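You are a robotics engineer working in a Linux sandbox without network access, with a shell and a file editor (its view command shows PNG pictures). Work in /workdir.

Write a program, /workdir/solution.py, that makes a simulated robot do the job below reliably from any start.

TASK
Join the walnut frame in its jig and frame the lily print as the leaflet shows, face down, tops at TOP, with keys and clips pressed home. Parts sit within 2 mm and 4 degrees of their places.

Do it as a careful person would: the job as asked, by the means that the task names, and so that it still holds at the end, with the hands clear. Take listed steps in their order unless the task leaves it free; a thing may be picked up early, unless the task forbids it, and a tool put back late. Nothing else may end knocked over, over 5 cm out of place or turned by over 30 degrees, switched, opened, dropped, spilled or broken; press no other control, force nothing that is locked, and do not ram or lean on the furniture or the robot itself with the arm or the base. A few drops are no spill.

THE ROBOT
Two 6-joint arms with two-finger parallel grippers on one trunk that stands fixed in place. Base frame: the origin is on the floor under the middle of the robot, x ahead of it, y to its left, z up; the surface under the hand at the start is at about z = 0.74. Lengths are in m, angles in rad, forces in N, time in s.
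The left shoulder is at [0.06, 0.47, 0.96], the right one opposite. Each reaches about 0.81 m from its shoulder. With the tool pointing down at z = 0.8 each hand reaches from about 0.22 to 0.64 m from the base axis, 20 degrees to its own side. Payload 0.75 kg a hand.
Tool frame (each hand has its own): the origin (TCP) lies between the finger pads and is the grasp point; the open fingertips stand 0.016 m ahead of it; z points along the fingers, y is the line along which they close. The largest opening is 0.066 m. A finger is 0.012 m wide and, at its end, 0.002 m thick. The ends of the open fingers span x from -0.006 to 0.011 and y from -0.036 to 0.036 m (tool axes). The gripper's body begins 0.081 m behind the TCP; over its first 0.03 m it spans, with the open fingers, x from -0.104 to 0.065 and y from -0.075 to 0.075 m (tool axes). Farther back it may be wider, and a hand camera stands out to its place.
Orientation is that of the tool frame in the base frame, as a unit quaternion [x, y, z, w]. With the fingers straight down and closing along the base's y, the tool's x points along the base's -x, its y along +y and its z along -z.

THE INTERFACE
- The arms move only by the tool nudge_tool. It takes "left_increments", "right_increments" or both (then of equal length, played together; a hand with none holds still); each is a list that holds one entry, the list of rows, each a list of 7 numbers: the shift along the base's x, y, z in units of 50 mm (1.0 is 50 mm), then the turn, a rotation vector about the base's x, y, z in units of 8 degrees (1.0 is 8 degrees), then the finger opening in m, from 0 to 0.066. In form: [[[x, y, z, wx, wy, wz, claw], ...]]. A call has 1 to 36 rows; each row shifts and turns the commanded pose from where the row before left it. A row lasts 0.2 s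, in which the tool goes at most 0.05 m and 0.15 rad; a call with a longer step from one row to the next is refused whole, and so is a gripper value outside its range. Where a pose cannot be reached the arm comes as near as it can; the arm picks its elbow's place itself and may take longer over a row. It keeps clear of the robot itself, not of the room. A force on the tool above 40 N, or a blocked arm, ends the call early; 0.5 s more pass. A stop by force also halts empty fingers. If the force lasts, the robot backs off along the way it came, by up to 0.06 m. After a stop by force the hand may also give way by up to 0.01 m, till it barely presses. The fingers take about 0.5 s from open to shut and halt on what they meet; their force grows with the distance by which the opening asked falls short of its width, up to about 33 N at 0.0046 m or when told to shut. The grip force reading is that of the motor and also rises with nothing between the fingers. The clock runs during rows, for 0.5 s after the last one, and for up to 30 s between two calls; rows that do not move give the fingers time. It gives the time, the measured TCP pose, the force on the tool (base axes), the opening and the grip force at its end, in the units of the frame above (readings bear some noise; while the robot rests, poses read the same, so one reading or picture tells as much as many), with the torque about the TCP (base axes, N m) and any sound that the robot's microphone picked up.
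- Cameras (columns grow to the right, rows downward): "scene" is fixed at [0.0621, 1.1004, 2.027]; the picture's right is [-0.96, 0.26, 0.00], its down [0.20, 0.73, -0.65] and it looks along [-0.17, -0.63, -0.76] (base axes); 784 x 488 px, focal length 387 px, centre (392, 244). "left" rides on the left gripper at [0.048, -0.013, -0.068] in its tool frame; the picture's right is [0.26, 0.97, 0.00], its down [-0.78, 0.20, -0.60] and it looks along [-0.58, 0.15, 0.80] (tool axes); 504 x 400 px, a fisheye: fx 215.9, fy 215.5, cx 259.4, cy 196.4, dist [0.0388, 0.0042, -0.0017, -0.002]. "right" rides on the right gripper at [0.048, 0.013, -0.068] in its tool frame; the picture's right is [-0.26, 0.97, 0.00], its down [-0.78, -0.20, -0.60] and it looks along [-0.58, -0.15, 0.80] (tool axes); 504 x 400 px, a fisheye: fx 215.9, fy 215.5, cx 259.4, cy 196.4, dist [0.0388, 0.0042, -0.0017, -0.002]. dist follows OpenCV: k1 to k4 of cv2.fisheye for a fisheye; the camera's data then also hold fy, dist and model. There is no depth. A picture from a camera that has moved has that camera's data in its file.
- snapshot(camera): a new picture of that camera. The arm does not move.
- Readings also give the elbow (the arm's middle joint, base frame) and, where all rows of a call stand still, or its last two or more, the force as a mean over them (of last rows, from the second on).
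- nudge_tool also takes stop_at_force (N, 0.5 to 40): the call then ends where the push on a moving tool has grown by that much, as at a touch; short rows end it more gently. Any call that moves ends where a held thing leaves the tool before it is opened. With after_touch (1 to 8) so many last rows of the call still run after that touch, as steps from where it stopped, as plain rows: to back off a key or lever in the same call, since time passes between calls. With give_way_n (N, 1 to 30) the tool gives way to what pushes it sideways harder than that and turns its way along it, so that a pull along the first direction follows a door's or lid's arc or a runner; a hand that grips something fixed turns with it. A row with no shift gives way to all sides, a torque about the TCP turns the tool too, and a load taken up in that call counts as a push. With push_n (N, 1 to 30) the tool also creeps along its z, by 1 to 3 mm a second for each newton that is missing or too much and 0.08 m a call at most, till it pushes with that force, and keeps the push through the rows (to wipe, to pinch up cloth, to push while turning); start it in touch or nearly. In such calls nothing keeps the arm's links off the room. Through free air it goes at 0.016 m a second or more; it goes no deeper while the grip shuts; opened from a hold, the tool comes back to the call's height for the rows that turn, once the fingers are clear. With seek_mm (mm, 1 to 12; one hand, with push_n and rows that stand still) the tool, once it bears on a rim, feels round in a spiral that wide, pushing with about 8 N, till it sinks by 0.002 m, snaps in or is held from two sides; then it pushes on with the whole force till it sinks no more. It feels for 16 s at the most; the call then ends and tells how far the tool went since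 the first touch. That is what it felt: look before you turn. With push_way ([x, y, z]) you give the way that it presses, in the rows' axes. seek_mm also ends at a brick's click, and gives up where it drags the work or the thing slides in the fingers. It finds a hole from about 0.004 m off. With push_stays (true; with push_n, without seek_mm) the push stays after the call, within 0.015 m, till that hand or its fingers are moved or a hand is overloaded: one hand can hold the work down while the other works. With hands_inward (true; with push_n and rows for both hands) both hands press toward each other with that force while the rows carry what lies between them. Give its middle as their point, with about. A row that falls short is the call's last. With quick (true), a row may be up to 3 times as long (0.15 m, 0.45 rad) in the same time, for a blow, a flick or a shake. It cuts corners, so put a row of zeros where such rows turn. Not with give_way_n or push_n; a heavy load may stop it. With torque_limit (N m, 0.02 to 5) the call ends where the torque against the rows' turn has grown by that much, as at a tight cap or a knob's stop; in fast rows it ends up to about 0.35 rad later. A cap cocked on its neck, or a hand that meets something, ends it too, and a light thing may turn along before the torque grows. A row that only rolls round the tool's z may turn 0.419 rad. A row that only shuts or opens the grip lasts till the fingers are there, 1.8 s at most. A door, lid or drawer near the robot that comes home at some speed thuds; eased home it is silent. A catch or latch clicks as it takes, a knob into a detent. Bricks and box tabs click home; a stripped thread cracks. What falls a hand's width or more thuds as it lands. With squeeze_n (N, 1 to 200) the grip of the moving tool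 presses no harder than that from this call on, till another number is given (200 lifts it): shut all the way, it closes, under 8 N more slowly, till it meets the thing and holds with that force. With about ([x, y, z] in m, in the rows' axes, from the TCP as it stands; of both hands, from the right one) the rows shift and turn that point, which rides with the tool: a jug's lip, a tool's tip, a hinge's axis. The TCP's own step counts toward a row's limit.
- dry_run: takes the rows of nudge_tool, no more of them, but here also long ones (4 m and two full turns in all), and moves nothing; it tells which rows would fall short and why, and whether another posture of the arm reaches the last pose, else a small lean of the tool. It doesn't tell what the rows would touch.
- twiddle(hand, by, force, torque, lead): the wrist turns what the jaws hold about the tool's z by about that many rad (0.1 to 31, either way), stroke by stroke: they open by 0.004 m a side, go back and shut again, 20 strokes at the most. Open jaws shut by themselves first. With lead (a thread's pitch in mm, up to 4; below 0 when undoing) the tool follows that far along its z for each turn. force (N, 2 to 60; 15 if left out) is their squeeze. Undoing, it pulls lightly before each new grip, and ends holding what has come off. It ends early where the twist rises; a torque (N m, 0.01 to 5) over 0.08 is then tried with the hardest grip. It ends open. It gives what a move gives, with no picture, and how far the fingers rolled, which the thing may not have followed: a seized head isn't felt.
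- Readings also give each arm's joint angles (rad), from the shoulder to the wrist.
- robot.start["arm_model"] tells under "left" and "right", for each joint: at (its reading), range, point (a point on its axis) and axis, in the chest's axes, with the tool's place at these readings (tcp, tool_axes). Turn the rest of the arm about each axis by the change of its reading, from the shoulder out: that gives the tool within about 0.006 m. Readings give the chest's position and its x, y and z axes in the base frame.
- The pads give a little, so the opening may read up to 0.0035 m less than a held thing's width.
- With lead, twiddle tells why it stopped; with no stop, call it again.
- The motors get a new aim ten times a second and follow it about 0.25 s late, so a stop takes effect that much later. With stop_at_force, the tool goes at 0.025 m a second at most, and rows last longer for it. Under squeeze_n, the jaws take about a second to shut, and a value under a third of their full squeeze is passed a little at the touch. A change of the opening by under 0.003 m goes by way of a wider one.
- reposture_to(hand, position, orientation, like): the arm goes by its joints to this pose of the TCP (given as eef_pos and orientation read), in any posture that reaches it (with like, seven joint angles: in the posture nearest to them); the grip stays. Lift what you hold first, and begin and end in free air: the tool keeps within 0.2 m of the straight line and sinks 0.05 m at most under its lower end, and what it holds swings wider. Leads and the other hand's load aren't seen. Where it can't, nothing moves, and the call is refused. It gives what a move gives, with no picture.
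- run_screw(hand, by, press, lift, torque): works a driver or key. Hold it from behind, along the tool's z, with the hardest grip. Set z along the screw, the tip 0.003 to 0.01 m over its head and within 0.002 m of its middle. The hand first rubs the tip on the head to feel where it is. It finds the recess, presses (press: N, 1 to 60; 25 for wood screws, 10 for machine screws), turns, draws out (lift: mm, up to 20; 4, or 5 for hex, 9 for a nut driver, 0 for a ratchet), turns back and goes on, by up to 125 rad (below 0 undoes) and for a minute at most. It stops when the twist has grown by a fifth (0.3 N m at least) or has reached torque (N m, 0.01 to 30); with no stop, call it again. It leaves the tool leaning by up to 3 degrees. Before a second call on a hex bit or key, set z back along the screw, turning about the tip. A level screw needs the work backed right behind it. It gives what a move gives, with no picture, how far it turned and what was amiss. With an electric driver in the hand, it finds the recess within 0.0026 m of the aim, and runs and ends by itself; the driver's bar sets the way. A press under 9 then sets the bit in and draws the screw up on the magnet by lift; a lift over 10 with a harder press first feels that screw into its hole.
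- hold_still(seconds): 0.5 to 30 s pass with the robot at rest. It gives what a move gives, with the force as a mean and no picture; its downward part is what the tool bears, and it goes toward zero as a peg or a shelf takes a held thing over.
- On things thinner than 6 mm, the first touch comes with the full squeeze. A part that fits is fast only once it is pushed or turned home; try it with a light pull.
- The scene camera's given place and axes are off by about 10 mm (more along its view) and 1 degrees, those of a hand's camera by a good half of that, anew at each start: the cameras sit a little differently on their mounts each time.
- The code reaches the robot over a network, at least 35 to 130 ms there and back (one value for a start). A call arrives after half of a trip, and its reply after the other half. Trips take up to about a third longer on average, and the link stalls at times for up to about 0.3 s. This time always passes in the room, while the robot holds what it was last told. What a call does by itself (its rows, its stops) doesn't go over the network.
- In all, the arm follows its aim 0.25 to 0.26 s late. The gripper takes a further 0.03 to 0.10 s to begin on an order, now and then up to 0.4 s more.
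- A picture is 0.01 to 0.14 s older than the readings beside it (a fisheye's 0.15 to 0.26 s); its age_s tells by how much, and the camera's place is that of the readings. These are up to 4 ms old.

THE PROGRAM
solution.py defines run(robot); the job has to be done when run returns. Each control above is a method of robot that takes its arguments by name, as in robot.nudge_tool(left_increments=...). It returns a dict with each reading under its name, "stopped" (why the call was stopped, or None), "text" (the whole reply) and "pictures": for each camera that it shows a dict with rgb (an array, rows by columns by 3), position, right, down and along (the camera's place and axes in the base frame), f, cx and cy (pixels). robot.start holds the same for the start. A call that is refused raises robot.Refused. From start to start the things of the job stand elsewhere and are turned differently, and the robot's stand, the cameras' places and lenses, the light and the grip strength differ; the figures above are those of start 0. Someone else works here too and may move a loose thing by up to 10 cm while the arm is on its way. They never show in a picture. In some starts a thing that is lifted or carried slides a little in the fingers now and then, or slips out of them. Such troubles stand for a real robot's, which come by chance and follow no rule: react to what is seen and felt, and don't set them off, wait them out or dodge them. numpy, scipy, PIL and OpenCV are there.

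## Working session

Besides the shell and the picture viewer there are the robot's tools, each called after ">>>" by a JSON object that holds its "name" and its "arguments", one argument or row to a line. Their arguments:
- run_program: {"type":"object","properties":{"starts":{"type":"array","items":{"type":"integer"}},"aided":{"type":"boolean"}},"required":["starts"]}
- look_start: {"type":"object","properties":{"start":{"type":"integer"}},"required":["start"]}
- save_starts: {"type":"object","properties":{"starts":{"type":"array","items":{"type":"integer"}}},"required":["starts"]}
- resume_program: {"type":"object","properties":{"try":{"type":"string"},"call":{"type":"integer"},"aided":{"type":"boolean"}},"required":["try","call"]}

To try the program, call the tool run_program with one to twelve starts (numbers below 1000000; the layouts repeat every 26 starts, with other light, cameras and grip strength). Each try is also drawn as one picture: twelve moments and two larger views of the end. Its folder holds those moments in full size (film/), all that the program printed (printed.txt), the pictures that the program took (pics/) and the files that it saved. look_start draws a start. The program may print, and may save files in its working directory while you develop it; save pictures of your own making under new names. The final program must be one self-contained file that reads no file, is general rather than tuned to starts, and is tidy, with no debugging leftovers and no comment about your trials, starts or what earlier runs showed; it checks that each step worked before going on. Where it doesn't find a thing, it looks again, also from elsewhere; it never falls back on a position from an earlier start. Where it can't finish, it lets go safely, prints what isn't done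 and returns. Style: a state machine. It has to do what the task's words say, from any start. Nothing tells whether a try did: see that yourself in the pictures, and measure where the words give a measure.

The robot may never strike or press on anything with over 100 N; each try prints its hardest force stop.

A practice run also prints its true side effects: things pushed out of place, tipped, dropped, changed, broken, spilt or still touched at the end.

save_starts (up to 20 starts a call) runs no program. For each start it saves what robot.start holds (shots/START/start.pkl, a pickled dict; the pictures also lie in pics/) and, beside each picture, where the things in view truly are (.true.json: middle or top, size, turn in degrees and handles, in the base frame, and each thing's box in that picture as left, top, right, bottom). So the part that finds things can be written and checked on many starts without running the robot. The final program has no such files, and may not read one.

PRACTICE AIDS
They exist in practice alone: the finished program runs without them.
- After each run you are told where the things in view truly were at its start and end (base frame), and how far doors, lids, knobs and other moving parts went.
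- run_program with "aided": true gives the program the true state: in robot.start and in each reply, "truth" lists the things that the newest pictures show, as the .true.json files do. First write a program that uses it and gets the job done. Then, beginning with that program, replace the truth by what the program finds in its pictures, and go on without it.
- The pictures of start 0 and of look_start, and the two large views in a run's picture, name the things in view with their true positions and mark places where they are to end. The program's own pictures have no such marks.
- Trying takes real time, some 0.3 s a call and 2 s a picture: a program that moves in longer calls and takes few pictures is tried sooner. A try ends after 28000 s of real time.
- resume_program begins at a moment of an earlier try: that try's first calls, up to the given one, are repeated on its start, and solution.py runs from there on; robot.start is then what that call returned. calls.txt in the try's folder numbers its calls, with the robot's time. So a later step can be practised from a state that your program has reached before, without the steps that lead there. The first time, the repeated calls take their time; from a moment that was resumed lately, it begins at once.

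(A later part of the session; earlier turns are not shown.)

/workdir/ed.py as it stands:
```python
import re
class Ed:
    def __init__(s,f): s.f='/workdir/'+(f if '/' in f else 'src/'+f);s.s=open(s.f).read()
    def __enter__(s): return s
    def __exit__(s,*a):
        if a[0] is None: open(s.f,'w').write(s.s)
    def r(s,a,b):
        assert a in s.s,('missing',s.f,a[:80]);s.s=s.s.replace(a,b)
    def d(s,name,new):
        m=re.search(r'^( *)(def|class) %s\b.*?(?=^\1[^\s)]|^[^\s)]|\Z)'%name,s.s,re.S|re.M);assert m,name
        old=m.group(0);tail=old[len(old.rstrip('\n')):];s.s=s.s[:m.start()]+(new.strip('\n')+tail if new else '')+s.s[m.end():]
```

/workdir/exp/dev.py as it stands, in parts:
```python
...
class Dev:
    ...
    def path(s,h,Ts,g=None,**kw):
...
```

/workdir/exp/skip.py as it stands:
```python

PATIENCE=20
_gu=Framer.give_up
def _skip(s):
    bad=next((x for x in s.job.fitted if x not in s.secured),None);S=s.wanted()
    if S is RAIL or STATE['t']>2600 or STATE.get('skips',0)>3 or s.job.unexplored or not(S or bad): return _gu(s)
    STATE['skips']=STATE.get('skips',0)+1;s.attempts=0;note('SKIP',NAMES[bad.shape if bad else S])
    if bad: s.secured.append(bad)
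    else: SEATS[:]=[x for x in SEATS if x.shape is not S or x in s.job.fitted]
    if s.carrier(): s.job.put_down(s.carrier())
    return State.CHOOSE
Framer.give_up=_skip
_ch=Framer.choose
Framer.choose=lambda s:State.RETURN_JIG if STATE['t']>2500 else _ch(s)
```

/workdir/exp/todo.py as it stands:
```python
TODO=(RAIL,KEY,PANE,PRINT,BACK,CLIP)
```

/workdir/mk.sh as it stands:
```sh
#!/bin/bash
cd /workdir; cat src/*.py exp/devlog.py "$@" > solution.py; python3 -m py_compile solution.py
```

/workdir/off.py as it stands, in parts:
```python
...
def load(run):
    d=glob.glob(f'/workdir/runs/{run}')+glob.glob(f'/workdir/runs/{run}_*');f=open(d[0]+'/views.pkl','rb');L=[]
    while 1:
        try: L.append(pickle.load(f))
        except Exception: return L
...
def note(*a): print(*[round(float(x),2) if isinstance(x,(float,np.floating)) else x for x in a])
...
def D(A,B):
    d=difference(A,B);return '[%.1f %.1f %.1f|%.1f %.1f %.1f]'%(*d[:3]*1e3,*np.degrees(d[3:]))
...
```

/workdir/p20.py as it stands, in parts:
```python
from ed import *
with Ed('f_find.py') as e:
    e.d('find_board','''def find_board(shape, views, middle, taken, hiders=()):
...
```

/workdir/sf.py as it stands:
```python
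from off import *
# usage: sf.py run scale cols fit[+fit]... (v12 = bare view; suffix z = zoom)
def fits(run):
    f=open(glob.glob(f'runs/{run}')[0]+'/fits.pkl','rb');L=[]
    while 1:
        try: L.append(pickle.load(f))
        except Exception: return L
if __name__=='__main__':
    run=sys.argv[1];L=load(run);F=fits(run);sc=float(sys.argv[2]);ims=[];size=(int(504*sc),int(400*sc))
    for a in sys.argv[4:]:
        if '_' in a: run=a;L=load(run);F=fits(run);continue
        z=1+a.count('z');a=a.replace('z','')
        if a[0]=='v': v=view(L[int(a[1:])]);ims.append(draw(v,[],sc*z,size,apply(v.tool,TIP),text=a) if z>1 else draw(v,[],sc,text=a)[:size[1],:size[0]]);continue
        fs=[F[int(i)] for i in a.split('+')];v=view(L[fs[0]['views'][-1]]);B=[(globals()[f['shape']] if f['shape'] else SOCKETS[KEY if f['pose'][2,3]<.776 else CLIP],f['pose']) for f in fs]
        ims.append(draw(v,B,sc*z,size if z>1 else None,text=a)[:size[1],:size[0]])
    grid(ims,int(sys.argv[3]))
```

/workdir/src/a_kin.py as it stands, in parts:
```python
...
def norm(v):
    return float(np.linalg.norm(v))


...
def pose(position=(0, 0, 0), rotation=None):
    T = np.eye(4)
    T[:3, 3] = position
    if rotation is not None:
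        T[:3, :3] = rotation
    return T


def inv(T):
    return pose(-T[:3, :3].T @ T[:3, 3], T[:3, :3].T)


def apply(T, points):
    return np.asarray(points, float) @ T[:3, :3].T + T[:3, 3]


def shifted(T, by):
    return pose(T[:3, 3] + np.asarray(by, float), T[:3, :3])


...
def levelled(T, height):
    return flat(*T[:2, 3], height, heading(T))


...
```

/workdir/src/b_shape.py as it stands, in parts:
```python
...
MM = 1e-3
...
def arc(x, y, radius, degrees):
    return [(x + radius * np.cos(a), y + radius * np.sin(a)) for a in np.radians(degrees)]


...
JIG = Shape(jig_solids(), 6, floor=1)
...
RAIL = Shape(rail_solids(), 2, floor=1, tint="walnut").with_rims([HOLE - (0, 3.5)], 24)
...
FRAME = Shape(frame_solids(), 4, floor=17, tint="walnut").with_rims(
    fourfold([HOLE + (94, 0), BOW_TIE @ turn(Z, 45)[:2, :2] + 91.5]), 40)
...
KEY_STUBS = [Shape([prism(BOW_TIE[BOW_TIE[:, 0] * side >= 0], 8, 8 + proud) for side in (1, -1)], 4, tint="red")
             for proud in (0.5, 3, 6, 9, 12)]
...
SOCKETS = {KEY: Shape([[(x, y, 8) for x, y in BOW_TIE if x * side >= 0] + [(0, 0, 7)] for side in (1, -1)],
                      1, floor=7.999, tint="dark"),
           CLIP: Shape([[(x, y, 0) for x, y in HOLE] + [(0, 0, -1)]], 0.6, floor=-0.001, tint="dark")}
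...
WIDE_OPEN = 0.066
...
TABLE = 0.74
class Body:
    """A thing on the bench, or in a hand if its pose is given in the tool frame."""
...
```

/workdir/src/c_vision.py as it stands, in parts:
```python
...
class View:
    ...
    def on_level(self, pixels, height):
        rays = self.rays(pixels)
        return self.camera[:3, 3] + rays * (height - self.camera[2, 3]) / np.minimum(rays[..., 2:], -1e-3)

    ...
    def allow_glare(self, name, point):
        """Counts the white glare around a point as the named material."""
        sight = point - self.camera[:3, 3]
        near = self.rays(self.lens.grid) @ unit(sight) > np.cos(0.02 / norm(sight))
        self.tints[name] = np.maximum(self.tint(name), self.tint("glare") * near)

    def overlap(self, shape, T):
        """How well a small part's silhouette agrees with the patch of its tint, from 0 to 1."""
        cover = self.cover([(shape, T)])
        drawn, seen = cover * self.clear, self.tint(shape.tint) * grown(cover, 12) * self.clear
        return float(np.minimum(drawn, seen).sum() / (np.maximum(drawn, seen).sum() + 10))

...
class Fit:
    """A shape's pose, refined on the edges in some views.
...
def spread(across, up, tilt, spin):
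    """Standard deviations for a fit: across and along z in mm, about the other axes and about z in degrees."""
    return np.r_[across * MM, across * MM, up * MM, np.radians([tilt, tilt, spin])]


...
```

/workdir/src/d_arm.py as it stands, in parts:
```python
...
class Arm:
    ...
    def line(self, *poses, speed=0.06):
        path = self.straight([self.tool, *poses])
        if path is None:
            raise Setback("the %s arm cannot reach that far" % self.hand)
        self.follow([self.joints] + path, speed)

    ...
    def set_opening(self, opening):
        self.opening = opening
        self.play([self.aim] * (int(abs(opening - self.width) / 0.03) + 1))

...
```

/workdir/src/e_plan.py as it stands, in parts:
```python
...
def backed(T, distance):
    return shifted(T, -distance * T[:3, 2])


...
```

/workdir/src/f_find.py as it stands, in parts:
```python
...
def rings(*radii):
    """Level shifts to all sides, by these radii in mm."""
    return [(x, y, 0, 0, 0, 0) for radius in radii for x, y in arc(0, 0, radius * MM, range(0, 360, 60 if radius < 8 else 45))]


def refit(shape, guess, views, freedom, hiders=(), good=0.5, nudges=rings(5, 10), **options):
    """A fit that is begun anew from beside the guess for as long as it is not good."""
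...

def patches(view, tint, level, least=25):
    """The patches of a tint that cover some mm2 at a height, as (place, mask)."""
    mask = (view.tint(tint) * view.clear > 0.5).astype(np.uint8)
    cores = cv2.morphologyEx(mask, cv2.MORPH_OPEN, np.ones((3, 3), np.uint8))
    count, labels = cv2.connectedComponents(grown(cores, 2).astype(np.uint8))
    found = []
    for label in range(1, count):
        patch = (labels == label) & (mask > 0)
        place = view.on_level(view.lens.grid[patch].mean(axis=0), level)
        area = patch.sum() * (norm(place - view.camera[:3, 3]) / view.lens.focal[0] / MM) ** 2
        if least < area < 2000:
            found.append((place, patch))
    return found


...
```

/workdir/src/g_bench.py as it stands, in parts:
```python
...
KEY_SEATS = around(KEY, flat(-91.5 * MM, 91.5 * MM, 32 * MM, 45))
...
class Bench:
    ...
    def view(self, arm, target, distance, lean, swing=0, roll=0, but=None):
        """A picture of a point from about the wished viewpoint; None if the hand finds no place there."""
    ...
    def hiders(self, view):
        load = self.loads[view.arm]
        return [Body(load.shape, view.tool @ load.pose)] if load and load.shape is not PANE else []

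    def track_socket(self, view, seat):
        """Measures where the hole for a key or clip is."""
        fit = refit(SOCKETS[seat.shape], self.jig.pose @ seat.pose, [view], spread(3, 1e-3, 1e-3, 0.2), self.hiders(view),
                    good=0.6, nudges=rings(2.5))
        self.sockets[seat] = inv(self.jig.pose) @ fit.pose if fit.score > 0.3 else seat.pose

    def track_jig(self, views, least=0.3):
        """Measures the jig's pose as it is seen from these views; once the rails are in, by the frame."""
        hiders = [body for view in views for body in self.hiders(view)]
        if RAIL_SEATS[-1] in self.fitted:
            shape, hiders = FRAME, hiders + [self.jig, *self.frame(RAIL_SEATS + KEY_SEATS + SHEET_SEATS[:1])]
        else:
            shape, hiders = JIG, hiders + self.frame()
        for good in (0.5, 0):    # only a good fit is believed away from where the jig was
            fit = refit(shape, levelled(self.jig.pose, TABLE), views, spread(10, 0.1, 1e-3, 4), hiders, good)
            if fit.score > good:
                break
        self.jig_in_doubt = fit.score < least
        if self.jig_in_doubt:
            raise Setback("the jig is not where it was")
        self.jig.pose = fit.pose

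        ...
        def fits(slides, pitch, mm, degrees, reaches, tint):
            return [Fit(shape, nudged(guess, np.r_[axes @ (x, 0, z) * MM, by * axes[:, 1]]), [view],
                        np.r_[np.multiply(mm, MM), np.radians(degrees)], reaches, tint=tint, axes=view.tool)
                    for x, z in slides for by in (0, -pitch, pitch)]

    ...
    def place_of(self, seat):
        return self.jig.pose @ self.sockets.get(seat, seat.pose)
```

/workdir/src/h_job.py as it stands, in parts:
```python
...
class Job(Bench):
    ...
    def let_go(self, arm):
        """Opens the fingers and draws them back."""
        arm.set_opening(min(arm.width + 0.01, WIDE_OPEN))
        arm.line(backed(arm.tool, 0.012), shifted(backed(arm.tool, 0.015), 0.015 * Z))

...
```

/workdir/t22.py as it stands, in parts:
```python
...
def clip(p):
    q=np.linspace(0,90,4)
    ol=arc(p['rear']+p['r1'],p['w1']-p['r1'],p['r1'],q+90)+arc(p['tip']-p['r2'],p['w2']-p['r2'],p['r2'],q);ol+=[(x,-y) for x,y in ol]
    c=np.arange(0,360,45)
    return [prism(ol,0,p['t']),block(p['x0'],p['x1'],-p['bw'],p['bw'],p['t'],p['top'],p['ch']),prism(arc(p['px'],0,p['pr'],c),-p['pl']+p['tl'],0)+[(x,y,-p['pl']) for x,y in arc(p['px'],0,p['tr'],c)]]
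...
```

View /workdir/v/a.png

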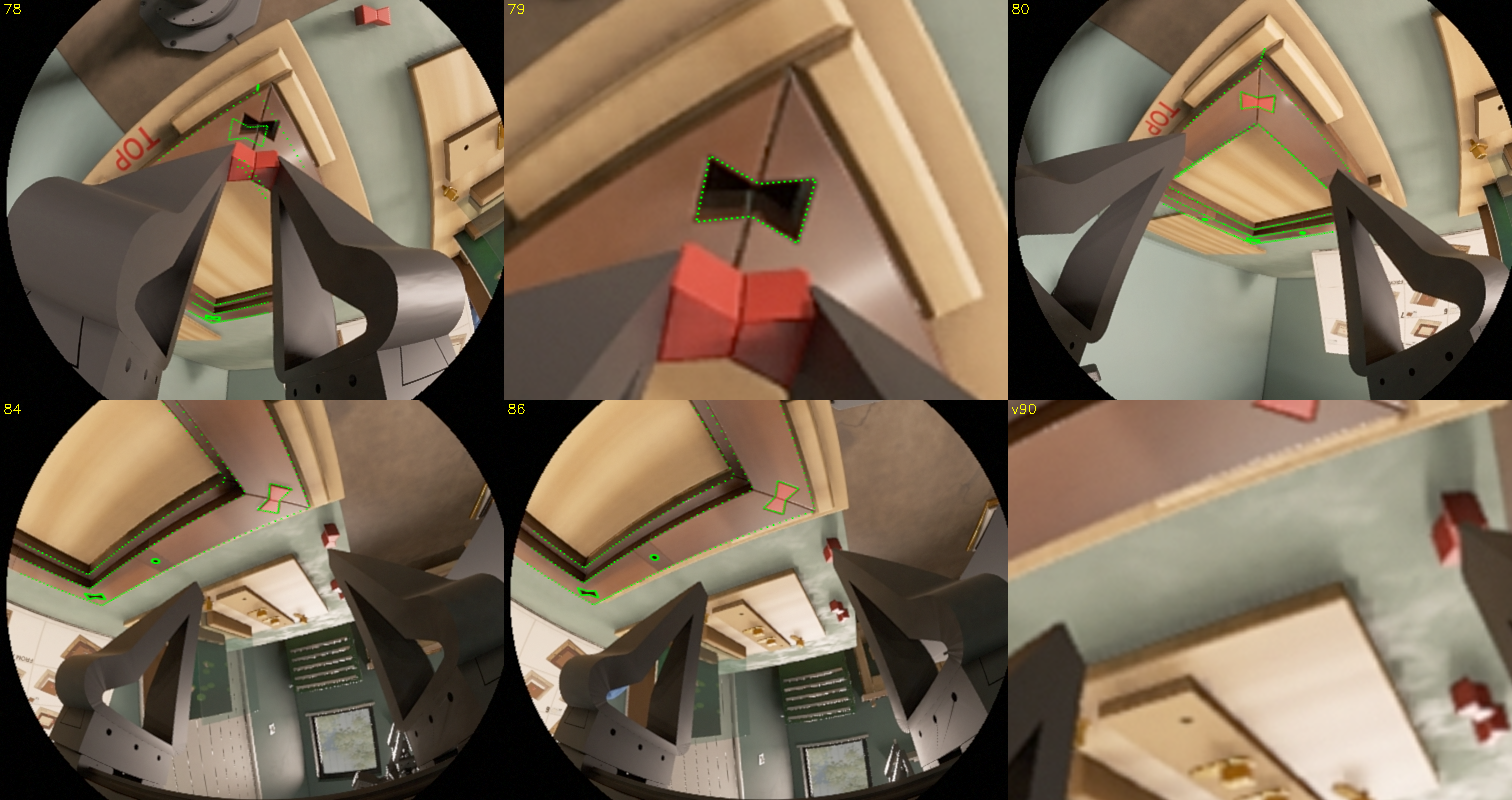

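```bash
cd /workdir && cat > p23.py <<'E'
from ed import *
with Ed('g_bench.py') as e:
    e.d('track_socket','''    def track_socket(self, view, seat):
        """Measures where the hole for a key or clip is; beyond the rails' play, it is the whole jig that is off."""
        expected = self.jig.pose @ seat.pose
        fit = refit(SOCKETS[seat.shape], expected, [view], spread(3, 1e-3, 1e-3, 0.2), self.hiders(view), 0.6, rings(2.5))
        hole = fit.pose if fit.score > 0.3 else expected
        off = (hole - expected)[:3, 3]
        self.jig.pose = shifted(self.jig.pose, off - np.clip(off, -0.7 * MM, 0.7 * MM))
        self.sockets[seat] = inv(self.jig.pose) @ hole
''')
E
PYTHONPATH=. python3 p23.py; grep -h "track_socket" runs/03[5-8]_start*/log.txt | tr '[|' '  ' | awk '{d=sqrt($9*$9+$10*$10); b=int(d); if($7<=0.3)b="low"; n[b]++} END{for(k in n) printf "%s:%d ",k,n[k]; print ""}'
cat > t104.py <<'E'
from off import *
run='038_start60';L=load(run);F=fits(run)
for i in (80,84,86):
    f=F[i];v=view(L[f['views'][-1]]);T=f['pose']@KEY_SEATS[0].pose
    sc=lambda:max(v.overlap(stub,T@pose((x,y,0))) for stub in KEY_STUBS for x,y in [(0,0)]+arc(0,0,1.5*MM,range(0,360,60)))
    a=sc();v.allow_glare('red',T[:3,3]);print(i,a,sc())
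E
python3 t104.py; awk '$1>1230 && $1<1600' runs/038_start64/log.txt | grep -v "CHECKP\|track_jig" | cut -c1-130 | head -64
```

```text
low:2 0:314 1:4 2:1 3:2 6:1 
80 0.8444258570671082 0.8442774415016174
84 0.7922687530517578 0.7922687530517578
86 0.9068189263343811 0.9068189263343811
1237 c692 v134   f137 track_load CLIP 0.79 0 [-0.0 -0.1 -0.0|1.7 0.3 0.4]
1260 c703 v137   f138 small CLIP 0.62 451 [5.5 -8.4 1.3|-71.0 -85.7 76.3]
1260 c703 v137     (428.7 -91.9 786.2 y103.5 t99.3) 0.72
1260 c703 v137 PLAN CLIP (428.7 -91.9 786.2 y103.5 t99.3) right cost 7.08 w 13/19 lean 49>50 seat 11 3.8s
1270 c706 v138   f139 <lambda> CLIP 0.6 140 [0.8 -0.5 -0.1|0.3 0.0 -0.5]
1275 c709 v138   grip 12.8
1284 c713 v139   f140 track_load CLIP 0.68 0 [-0.0 -0.7 -1.1|21.0 -0.7 -0.1]
1284 c713 v139   f142 track_socket None 0.81 24 [0.0 -0.0 -0.0|-0.0 0.0 0.0]
1294 c717 v139   feel True 3 [0.8 -0.7 2.4|-0.0 -0.1 -0.4]
1314 c729 v142   f144 small CLIP 0.62 423 [-6.1 0.4 -0.5|-1.7 -0.0 -18.5]
1314 c729 v142     (327.4 -113.3 781.7 y-18.5 t1.7) 0.85
1314 c729 v142 SETBACK a part is not home ['secure', 'secure', 'w']
1329 c737 v145   f145 small CLIP 0.64 432 [-9.0 -0.1 -0.3|-2.4 0.9 -17.7]
1329 c737 v145     (327.0 -113.8 781.8 y-17.8 t2.5) 0.72
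1329 c737 v145 PLAN CLIP (327.0 -113.8 781.8 y-17.8 t2.5) right cost 0.34 w 7/23 lean 3>0 seat 11 0.5s
1334 c740 v146   f146 <lambda> CLIP 0.65 154 [-0.0 -0.8 -0.5|-0.1 0.7 -1.6]
1340 c744 v146   grip 6.7
1358 c753 v149   f148 small CLIP 0.63 421 [-8.9 -0.5 0.0|0.4 0.7 -2.2]
1358 c753 v149     (327.1 -114.2 782.1 y-2.2 t0.9) 0.72
1367 c758 v149 TEXT None heard: snap
1367 c758 v149   touch 1.73
1386 c767 v152   f149 small CLIP 0.62 441 [-6.8 1.6 -1.3|-3.1 -0.6 0.9]
1386 c767 v152     (421.9 221.8 759.0 y0.9 t3.1) 0.79
1386 c767 v152   f150 track_board BOARD 0.62 978 [-0.6 -0.9 0.6|0.3 -0.1 -0.5]
1386 c767 v152 PLAN CLIP (421.9 221.8 759.0 y0.9 t3.1) left cost 3.1 w 7/17 lean 13>12 seat 12 0.5s
1394 c770 v153   f151 <lambda> CLIP 0.61 146 [-1.2 -0.8 0.5|0.4 -0.2 -1.5]
1403 c777 v153   grip 10.3
1406 c779 v153 SETBACK the fingers did not close on a part as expected ['close_on', 'grip', 'fetch']
1420 c787 v156   f152 small CLIP 0.53 463 [4.4 6.3 -0.1|82.8 -68.2 -55.3]
1420 c787 v156     (376.6 55.0 742.7 y-78.4 t101.1) 0.65
1420 c787 v156 PLAN CLIP (376.6 55.0 742.7 y-78.4 t101.1) right cost 7.84 w 13/29 lean 43>58 seat 14 1.6s
1438 c794 v159   f153 small CLIP 0.67 459 [-0.8 8.5 3.7|81.9 -66.1 -57.6]
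1438 c794 v159     (375.6 54.8 746.1 y-78.5 t98.9) 0.79
1438 c794 v159 PLAN CLIP (375.6 54.8 746.1 y-78.5 t98.9) right cost 7.51 w 13/23 lean 41>58 seat 14 1.9s
1446 c797 v160   f154 <lambda> CLIP 0.65 141 [0.6 -0.3 0.4|0.1 0.2 0.3]
1453 c802 v160   grip 12.8
1464 c806 v161   f155 track_load CLIP 0.81 0 [-0.3 -0.0 -0.5|-0.5 -13.4 0.1]
1464 c806 v161   f157 track_socket None 0.81 24 [-0.0 -0.1 -0.0|0.0 0.0 0.0]
1472 c811 v161   feel True 3 [0.4 -0.2 2.4|-0.3 0.1 0.1]
1474 c813 v161 TEXT None heard: snap
1492 c822 v164   f159 small CLIP 0.65 441 [-0.1 -7.8 -3.8|0.6 0.6 87.4]
1492 c822 v164     (417.5 -210.9 778.5 y87.4 t0.8) 0.88
1509 c830 v167   f160 small CLIP 0.61 434 [-8.3 1.2 1.9|-3.9 -0.5 0.8]
1509 c830 v167     (421.8 171.2 759.1 y0.8 t4.0) 0.79
1509 c830 v167   f161 track_board BOARD 0.61 1037 [-0.3 -0.9 0.7|0.2 -0.1 -0.2]
1509 c830 v167 PLAN CLIP (421.8 171.2 759.1 y0.8 t4.0) left cost 2.73 w 7/17 lean 19>18 seat 12 0.4s
1518 c833 v168   f162 <lambda> CLIP 0.6 147 [-1.6 0.0 0.3|-0.1 -0.1 -1.6]
1524 c837 v168   grip 7.1
1536 c842 v169   f163 track_load CLIP 0.9 0 [-0.3 0.1 1.0|8.9 -0.4 -0.1]
1536 c842 v169   f165 track_socket None 0.6 24 [0.1 -0.2 -0.0|0.0 -0.0 -0.0]
1544 c847 v169   feel True 3 [0.0 0.4 2.5|-0.1 -0.1 -0.2]
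1566 c861 v172   f167 small CLIP 0.53 430 [1.3 7.2 -1.3|-1.7 -0.1 -98.9]
1566 c861 v172     (425.3 -24.4 780.7 y-98.9 t1.5) 0.85
1566 c861 v172 SETBACK a part is not home ['secure', 'secure', 'w']
1585 c870 v175   f168 small CLIP 0.62 407 [0.5 8.5 -0.5|0.0 -0.1 -98.1]
1585 c870 v175     (425.4 -24.6 781.5 y-98.1 t0.1) 0.85
1585 c870 v175 PLAN CLIP (425.4 -24.6 781.5 y-98.1 t0.1) right cost 1.0 w 7/23 lean 12>12 seat 12 0.5s
1593 c873 v176   f169 <lambda> CLIP 0.54 153 [-1.1 -0.2 -0.0|0.1 -0.1 0.3]
1593 c873 v176   f170 <lambda> CLIP 0.54 153 [-1.1 -0.2 -0.0|0.1 -0.1 0.3]
1598 c876 v176   grip 6.9
```

```bash
cd /workdir && awk '$1>330 && $1<850' runs/038_start70/log.txt | grep  "PLAN\|SETBACK\|grip\|feel\|touch\|TEXT" | cut -c1-170 | head -40
```

```text
 333 c178 v53   grip 33.3
 376 c204 v59 PLAN RAIL (506.3 -379.1 765.6 y-174.1 t97.1) right cost 3.47 w 24/40 lean 7>48 seat (505.4 -345.4 758.7 y170.5 t42.0) 3.5s
 393 c210 v60   grip 23.6
 421 c228 v63 PLAN RAIL (509.8 -348.0 772.5 y-7.9 t175.5) right cost 14.09 w 34/50 lean 5>58 seat (455.6 -354.6 774.4 y80.5 t122.0) 6.7s
 441 c234 v64   grip 33.8
 474 c252 v67 PLAN RAIL (445.5 -346.9 765.5 y79.8 t89.7) right cost 3.46 w 24/40 lean 0>48 seat (505.4 -345.4 758.7 y170.5 t42.0) 3.2s
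 494 c259 v68   grip 23.9
 523 c271 v71 PLAN RAIL (459.6 -351.8 760.4 y-8.4 t87.2) right cost 3.46 w 24/40 lean 3>48 seat (505.4 -345.4 758.7 y-9.5 t42.0) 3.5s
 541 c277 v72 SETBACK the fingers have met something on their way to a part ['close_on', 'grip', 'fetch']
 551 c285 v75 SETBACK a part is not where it was ['study', 'fetch', 'pick']
 588 c299 v81 PLAN RAIL (515.9 -337.2 766.1 y171.6 t89.8) right cost 3.46 w 24/40 lean 1>48 seat (505.4 -345.4 758.7 y170.5 t42.0) 3.3s
 604 c305 v82   grip 23.4
 627 c318 v86 PLAN RAIL (498.2 -339.4 765.5 y171.1 t89.9) right cost 3.46 w 24/40 lean 0>48 seat (505.4 -345.4 758.7 y170.5 t42.0) 3.2s
 642 c324 v87   grip 23.3
 666 c337 v91 PLAN RAIL (499.5 -356.2 748.6 y171.9 t0.3) right cost 0.25 w 34/50 lean 0>0 seat 3 0.3s
 676 c343 v92   grip 33.7
 730 c370 v99 PLAN KEY (290.3 308.9 748.8 y105.1 t1.0) left cost 0.7 w 18/34 lean 12>12 seat 4 0.2s
 739 c376 v100   grip 16.4
 754 c385 v101   feel True 3 [-0.2 0.9 2.1|0.0 0.1 -0.1]
 761 c391 v102 SETBACK a part is not home ['secure', 'secure', 'w']
 777 c400 v105 PLAN KEY (330.6 32.9 781.0 y41.4 t20.2) right cost 1.9 w 18/28 lean 10>12 seat 7 0.6s
 788 c406 v106   grip 0.1
 791 c408 v106 SETBACK the fingers did not close on a part as expected ['close_on', 'grip', 'fetch']
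 805 c416 v109 NOPLAN KEY (329.1 33.6 780.3 y-121.4 t124.2)
 805 c416 v109 SETBACK there is no way to take hold of a part ['fetch', 'pick', 'run']
 829 c432 v113 TEXT None heard: snap
 829 c432 v113   touch 2.74
 843 c440 v116 SETBACK a part is not where it was ['study', 'fetch', 'pick']
```

```bash
cd /workdir && awk '$1>270 && $1<380 || $1>740 && $1<765' runs/038_start70/log.txt | grep -v CHECKP | cut -c1-150 | head -40; sed -n '/^def rail_solids/,/^$/p' src/b_shape.py
```

```text
 273 c155 v46 TEXT stopped in row 8 (right hand): the held thing left the tool; the commanded pose is now the measured one stopped in row 8 (right han
 273 c155 v46 SETBACK the right arm was stopped on its way ['play', '_pl', 'follow']
 275 c157 v46 SETBACK a part has slipped out of the fingers ['check_hold', 'recover', 'run']
 289 c165 v49 FOUND RAIL [[497, -260, 759], [505, -372, 766]]
 318 c171 v52   f68 study RAIL 0.83 522 [0.7 -1.6 2.1|-0.9 0.1 -0.0]
 318 c171 v52 PLAN RAIL (497.5 -261.3 749.3 y5.4 t1.5) right cost 1.93 w 34/50 lean 12>12 seat 2 0.3s
 328 c175 v53   f69 <lambda> RAIL 0.71 315 [-0.8 1.1 -0.4|0.7 0.1 0.2]
 333 c178 v53   grip 33.3
 346 c183 v54   f70 track_jig JIG 0.74 141 [-2.6 -1.9 0.1|-0.0 0.0 -0.1]
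 348 c185 v55   f71 track_jig JIG 0.82 180 [-0.4 -0.3 0.0|-0.0 -0.0 0.0]
 362 c195 v56   misfit [-0.6 0.2 -0.4|0.0 0.2 0.2]
 370 c199 v57   f72 track_jig JIG 0.53 136 [-1.9 0.2 0.0|0.0 -0.0 -0.1]
 370 c199 v57   f73 check_rail RAIL 0.77 409 [3.1 -0.7 0.0|0.0 -0.0 0.0]
 376 c204 v59   f74 study RAIL 0.65 332 [2.1 -18.9 -0.9|-0.8 -5.4 -179.7]
 376 c204 v59 PLAN RAIL (506.3 -379.1 765.6 y-174.1 t97.1) right cost 3.47 w 24/40 lean 7>48 seat (505.4 -345.4 758.7 y170.5 t42.0) 3.5s
 747 c380 v101   f102 track_load KEY 0.93 0 [0.6 -0.5 -3.3|1.4 1.3 0.0]
 747 c380 v101   f103 track_jig FRAME 0.61 252 [1.1 1.4 -0.2|0.0 0.0 0.4]
 747 c380 v101   f104 track_socket None 0.63 64 [-0.1 -0.1 -0.0|-0.0 -0.0 -0.0]
 754 c385 v101   feel True 3 [-0.2 0.9 2.1|0.0 0.1 -0.1]
 761 c391 v102   f105 track_jig FRAME 0.51 512 [-3.4 5.1 0.1|0.0 -0.0 -0.2]
 761 c391 v102 SETBACK a part is not home ['secure', 'secure', 'w']
def rail_solids():
    """A rail along x, back up, lip toward +y, with a half dovetail in each mitre."""
    along, inward = np.array([-1, 1]) / 2 ** 0.5, np.array([-1, -1]) / 2 ** 0.5
    waist = [np.array([91.5, -1]) + s * 3.2 * along for s in (-1, 1)]
    tail = [np.array([91.5, -1]) + s * 6.4 * along + 9.2 * inward for s in (-1, 1)]
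    outer, wall, lip = (107.5, -17), (80.5, 10), (73.5, 17)
    mirror = np.array([-1, 1])
    solids = [prism([outer, wall, wall * mirror, outer * mirror], 0, 8),
              prism([wall, lip, lip * mirror, wall * mirror], 0, 15),
              block(-tail[1][0], tail[1][0], -17, 10, 8, 24)]
    for side in (1, mirror):
        for outline in ([(tail[1][0], -17), (tail[0][0], -17), tail[0], tail[1]],
                        [(tail[0][0], -17), outer, waist[0], tail[0]],
                        [tail[1], waist[1], wall, (tail[1][0], 10)]):
            solids.append(prism(np.array(outline) * side, 8, 24))
    return solids
```

```bash
cd /workdir && grep "study RAIL" runs/038_start70/log.txt | cut -c1-100 | tail -8; python3 sf.py 038_start70 0.75 4 $(grep "study RAIL" runs/038_start70/log.txt | tail -8 | awk '{print substr($4,2) "z"}')
```

```text
 376 c204 v59   f74 study RAIL 0.65 332 [2.1 -18.9 -0.9|-0.8 -5.4 -179.7]
 421 c228 v63   f76 study RAIL 0.71 186 [3.7 0.9 23.2|-26.6 -176.4 -7.5]
 474 c252 v67   f78 study RAIL 0.68 441 [1.2 6.2 -1.3|0.3 0.4 -0.3]
 523 c271 v71   f80 study RAIL 0.56 165 [-45.1 -1.9 12.4|-18.8 -122.0 -129.6]
 551 c285 v75   f82 study RAIL 0.37 315 [-1.5 1.9 12.2|-1.5 -0.8 0.1]
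 588 c299 v81   f90 study RAIL 0.72 562 [-0.1 -0.8 1.4|-0.3 -0.1 -0.0]
 627 c318 v86   f92 study RAIL 0.8 421 [-5.6 9.9 18.6|-88.5 14.5 0.8]
 666 c337 v91   f94 study RAIL 0.83 456 [-4.7 -6.7 1.2|-0.1 0.2 1.3]
```

View /workdir/v/a.png

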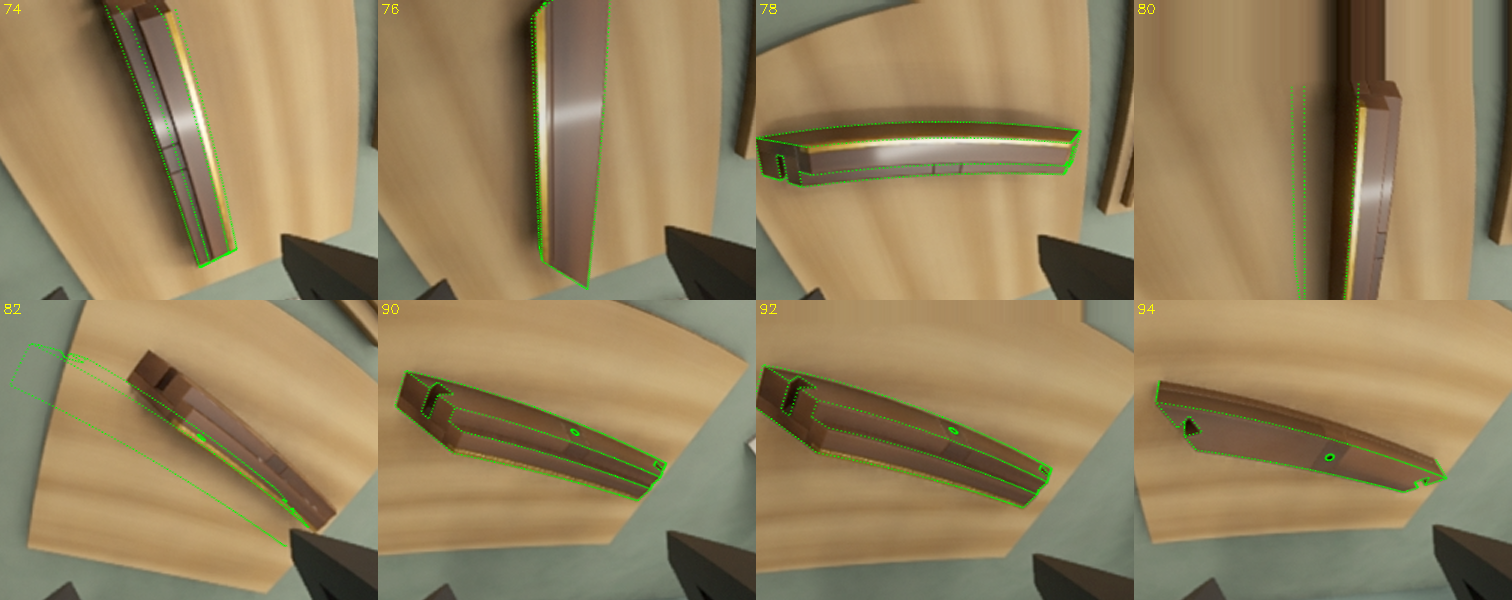

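```bash
cd /workdir && cat > p24.py <<'E'
from ed import *
with Ed('g_bench.py') as e:
    e.r('''        return max(view.overlap(stub, self.place_of(seat) @ pose((x, y, 0))) for stub in KEY_STUBS
                   for x, y in [(0, 0)] + arc(0, 0, 1.5 * MM, range(0, 360, 60))) > 0.7''',
'''        return any(view.overlap(stub, self.place_of(seat) @ pose((x * MM, y * MM, 0))) > 0.7
                   for x, y in sorted(product(np.arange(-3, 4) * 1.5, repeat=2), key=norm)[:37] for stub in KEY_STUBS)''')
with Ed('h_job.py') as e:
    e.d('let_go','''    def let_go(self, arm, back=0.012):
        """Opens the fingers, draws them back and lifts them."""
        arm.set_opening(min(arm.width + 0.01, WIDE_OPEN))
        arm.line(backed(arm.tool, back), shifted(backed(arm.tool, back + 3 * MM), 0.015 * Z))
''')
    e.r('''        self.loose.insert(0, Body(load.shape, arm.tool @ load.pose @ tipping))
        self.let_go(arm)''','''        self.loose.insert(0, Body(load.shape, arm.tool @ load.pose @ tipping))
        self.let_go(arm, 0.027 if load.shape is RAIL else 0.012)''')
E
PYTHONPATH=. python3 p24.py; cat > t104.py <<'E'
from off import *
run='038_start70';L=load(run);F=fits(run)
f=F[105];v=view(L[f['views'][-1]]);T=f['pose']@KEY_SEATS[0].pose;t=time.time()
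print(max((v.overlap(stub,T@pose((x*MM,y*MM,0))),x,y,i) for i,stub in enumerate(KEY_STUBS) for x,y in sorted(product(np.arange(-3, 4) * 1.5, repeat=2), key=norm)[:37]),time.time()-t)
g=refit(FRAME,f['pose'],[v],spread(10,10,1e-3,4),[Body(JIG,f['pose'])],.9);print(f['score'],g.score,D(g.pose,f['pose']))
g=refit(FRAME,f['pose'],[v],spread(10,10,3,4),[Body(JIG,f['pose'])],.9);print(f['score'],g.score,D(g.pose,f['pose']))
run='038_start60';L=load(run);F=fits(run)
for i in (78,80):
  f=F[i];v=view(L[f['views'][-1]])
  g=refit(FRAME,f['pose'],[v],spread(10,10,1e-3,4),[Body(JIG,f['pose'])],.9);print(f['score'],g.score,D(g.pose,f['pose']))
  g=refit(FRAME,f['pose'],[v],spread(10,10,3,4),[Body(JIG,f['pose'])],.9);print(f['score'],g.score,D(g.pose,f['pose']))
E
python3 t104.py; awk '$1>1100 && $1<1500' runs/038_start80/log.txt | grep  "PLAN\|SETBACK\|grip\|feel\|touch\|TEXT\|  (" | cut -c1-150 | head -40
```

```text
(0.8600081205368042, np.float64(0.0), np.float64(-4.5), 1) 0.3669278621673584
0.5075156022409785 0.6661166009773651 [4.1 -5.5 -1.9|0.0 0.0 0.2]
0.5075156022409785 0.6831217932130362 [3.2 -4.1 -0.9|0.4 0.3 0.0]
0.5370666874929603 0.7297261298312036 [-1.5 5.3 1.7|-0.0 -0.0 -1.2]
0.5370666874929603 0.7464164811764435 [-1.4 5.0 1.3|-0.3 0.0 -1.2]
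0.3768731086135473 0.6320152604491195 [1.1 -1.5 -2.1|0.0 0.0 0.0]
0.3768731086135473 0.6547846405608226 [-0.5 0.8 -0.3|0.6 0.6 -0.2]
1105 c587 v121     (455.8 287.3 757.7 y2.5 t2.1) 0.54
1105 c587 v121 PLAN CLIP (455.8 287.3 757.7 y2.5 t2.1) left cost 2.27 w 7/17 lean 13>12 seat 12 0.6s
1120 c593 v122   grip 10.2
1123 c595 v122 SETBACK the fingers did not close on a part as expected ['close_on', 'grip', 'fetch']
1138 c603 v125     (454.9 237.1 759.0 y3.1 t6.7) 0.41
1138 c603 v125 PLAN CLIP (454.9 237.1 759.0 y3.1 t6.7) left cost 2.14 w 13/29 lean 11>18 seat 12 0.5s
1150 c609 v126   grip 12.8
1184 c632 v127   feel True 17 [-1.3 -0.5 2.6|0.3 0.1 0.0]
1191 c639 v127 TEXT None heard: snap
1205 c646 v130     (464.8 32.6 784.4 y-154.4 t99.2) 0.59
1205 c646 v130 SETBACK a part is not home ['secure', 'secure', 'w']
1225 c655 v133     (465.7 30.9 779.1 y-89.2 t2.8) 0.7
1237 c661 v136     (465.6 31.0 779.1 y-89.1 t2.6) 0.71
1258 c669 v139     (498.4 402.3 744.9 y-31.4 t100.8) 0.8
1258 c669 v139 PLAN CLIP (498.4 402.3 744.9 y-31.4 t100.8) left cost 12.04 w 31/37 lean 16>17 seat (453.8 -28.5 786.0 y13.0 t100.0) 1.9s
1272 c677 v140   grip 29.6
1304 c692 v144     (454.3 -27.9 785.3 y12.6 t98.9) 0.55
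1304 c692 v144 PLAN CLIP (454.3 -27.9 785.3 y12.6 t98.9) right cost 7.01 w 13/17 lean 45>54 seat 14 2.9s
1318 c699 v145   grip 12.5
1335 c707 v146   feel True 3 [-0.4 -0.9 2.6|-0.5 -0.1 0.0]
1338 c710 v146 TEXT None heard: snap
1357 c719 v149     (458.9 -155.6 779.2 y88.3 t1.5) 0.54
1374 c727 v152 SETBACK a part is not where it was ['study', 'fetch', 'pick']
1395 c741 v158     (456.2 287.5 756.4 y1.1 t2.6) 0.57
1395 c741 v158 PLAN CLIP (456.2 287.5 756.4 y1.1 t2.6) left cost 3.87 w 13/23 lean 20>18 seat 11 0.5s
1409 c749 v159   grip 13.0
1427 c760 v160   feel True 3 [0.0 -0.3 2.1|-0.2 -0.1 0.0]
1428 c761 v160 TEXT None heard: snap
1444 c770 v163     (365.4 -60.0 779.1 y-16.2 t19.4) 0.36
1444 c770 v163 SETBACK a part is not home ['secure', 'secure', 'w']
1465 c779 v166     (373.6 -59.5 786.3 y55.0 t94.9) 0.69
1465 c779 v166 NOPLAN CLIP (373.6 -59.5 786.3 y55.0 t94.9)
1465 c779 v166 SETBACK there is no way to take hold of a part ['fetch', 'pick', 'run']
1481 c787 v169     (367.4 -58.9 780.1 y-3.0 t0.7) 0.81
1496 c793 v172     (367.1 -59.2 780.6 y-2.3 t0.6) 0.83
```

```bash
cd /workdir && cat > t105.py <<'E'
from off import *
R=[]
for run in sys.argv[1:]:
    run=os.path.basename(run);L=load(run);F=fits(run);last=None;snap=False
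    for l in open(f'runs/{run}/log.txt'):
        w=l.split()
        if 'track_jig FRAME' in l: last=F[int(w[3][1:])];snap=False
        elif 'heard: snap' in l: snap=True
        elif len(w)>3 and w[3]=='touch':
            if last and snap and len(last['views'])==1:
                v=view(L[last['views'][-1]]);g=refit(FRAME,last['pose'],[v],spread(10,2,1e-3,4),[Body(JIG,last['pose'])],.6)
                R.append((float(w[4]),(g.pose-last['pose'])[2,3]*1e3,last['score'],g.score,norm((g.pose-last['pose'])[:2,3])*1e3))
            last=None
        elif 'PLAN' in l or 'small' in l: last=None
R=np.array(R);print(len(R),R.mean(0),R.std(0),np.corrcoef(R[:,0],R[:,1])[0,1],np.polyfit(R[:,1],R[:,0],1),(R[:,0]-R[:,1]).std())
print(R[np.argsort(-R[:,4])[:8]]);print(np.percentile(R[:,2],[0,5,20,50]),np.percentile(R[:,3],[0,5,20,50]))
E
python3 t105.py runs/03[678]_start?? 
```

```text
107 [ 0.8  -0.04  0.65  0.7   0.4 ] [0.56 0.65 0.09 0.05 0.36] 0.21077231067860658 [0.18 0.81] 0.7652793383205702
[[ 0.87 -2.11  0.32  0.58  1.74]
 [ 2.74  2.06  0.5   0.74  1.7 ]
 [ 0.29 -1.93  0.38  0.66  1.49]
 [ 0.84 -1.42  0.46  0.64  1.36]
 [ 0.11 -1.4   0.48  0.67  1.2 ]
 [ 0.24 -1.39  0.51  0.71  1.2 ]
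 [ 1.83 -1.21  0.47  0.63  1.18]
 [ 0.92 -1.41  0.46  0.61  1.07]]
[0.32 0.47 0.61 0.68] [0.58 0.6  0.65 0.7 ]
```

```bash
cd /workdir && cat > p25.py <<'E'
from ed import *
with Ed('g_bench.py') as e:
    e.r('''        for good in (0.5, 0):    # only a good fit is believed away from where the jig was
            fit = refit(shape, levelled(self.jig.pose, TABLE), views, spread(10, 0.1, 1e-3, 4), hiders, good)
            if fit.score > good:
                break
''','''        fit = fit_on_bench(shape, self.jig.pose, views, hiders)
''')
with Ed('f_find.py') as e:
    e.r('''def patches(view''','''def fit_on_bench(shape, guess, views, hiders):
    """The fit of a thing that lies level on the bench; only a good fit is believed away from the guess."""
    guess, level = levelled(guess, TABLE), spread(10, 0.1, 1e-3, 4)
    fit = refit(shape, guess, views, level, hiders, good=0)
    if fit.score < 0.6:    # a close view may be a little off in height
        floating = refit(shape, guess, views, spread(10, 2, 1e-3, 4), hiders, good=0.6)
        if floating.score > max(0.5, fit.score + 0.03):
            fit = Fit(shape, levelled(floating.pose, TABLE), views, level, (3, 2, 1.5, 1.5), hiders, shape.tint)
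            fit.score = floating.score
    return fit


def patches(view''')
E
PYTHONPATH=. python3 p25.py; cat > t106.py <<'E'
from off import *
n=0
for run in sys.argv[1:]:
    run=os.path.basename(run);L=load(run);F=[(i,f) for i,f in enumerate(fits(run)) if f['shape']=='FRAME'][:-2]
    for i,f in F:
        if f['score']<.6:
            n+=1;vs=[view(L[k]) for k in f['views']];g=fit_on_bench(FRAME,f['guess'],vs,[Body(JIG,f['guess'])])
            p=apply(inv(f['pose']),vs[-1].on_level(vs[-1].lens.centre-(0,70),.78))
            med=np.median([apply(x['pose'],p) for _,x in F if L[x['views'][0]]['hand']==vs[0].e['hand']],axis=0)
            if norm(apply(g.pose,p)-apply(f['pose'],p))>1.2e-3: note(run,i,f['score'],g.score,'old',norm(apply(f['pose'],p)-med)*1e3,'new',norm(apply(g.pose,p)-med)*1e3)
print(n)
E
python3 t106.py runs/03[678]_start?? | tail -30
```

```text
036_start48 170 0.47 0.4 old 94.13 new 94.37
036_start59 89 0.49 0.66 old 8.82 new 0.54
036_start59 117 0.33 0.77 old 7.35 new 2.27
036_start59 118 0.23 0.77 old 1.63 new 2.31
037_start43 239 0.27 0.25 old 8.73 new 12.8
037_start43 240 0.25 0.25 old 13.97 new 12.73
037_start43 258 0.41 0.18 old 0.59 new 8.28
037_start43 261 0.34 0.17 old 0.98 new 8.24
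037_start43 262 0.13 0.17 old 5.2 new 8.23
038_start60 78 0.54 0.73 old 7.52 new 1.01
038_start64 81 0.42 0.58 old 8.01 new 0.4
038_start70 105 0.51 0.67 old 5.96 new 0.66
038_start70 135 0.19 0.85 old 3.71 new 5.09
038_start71 93 0.45 0.58 old 8.36 new 1.63
141
```

```bash
cd /workdir && (OMP_NUM_THREADS=1 TMO=200 python3 mock.py 3 > m1.txt 2>&1 & OMP_NUM_THREADS=1 TMO=200 python3 mock.py 20 > m2.txt 2>&1; wait); tail -n 4 m1.txt m2.txt | cut -c1-250; ./mk.sh exp/e12.py exp/skip.py exp/todo.py; cp -r src bak_src_039; grep -n "def refit\|_refit\|Fit" exp/devlog.py | cut -c1-260
```

```text
==> m1.txt <==
3 done 15 1110s cpu 41 r0r4r2r0k0k.k1k.k1k.k2p2p2b2c1c.c7c2c.c2 

==> m2.txt <==
20 done 15 1135s cpu 43 r0r3r4r2k0k.k1k.k1k.k3p2p2b2c1c.c1c.c1c.c2 
27:_refit=refit
28:def refit(shape,guess,views,fr,hiders=(),*a,**k):
29:    f=_refit(shape,guess,views,fr,hiders,*a,**k);logfit(sys._getframe(1).f_code.co_name,shape,guess,views,f,hiders);return f
38:_fi=Fit.__init__
42:Fit.__init__=_fit
```

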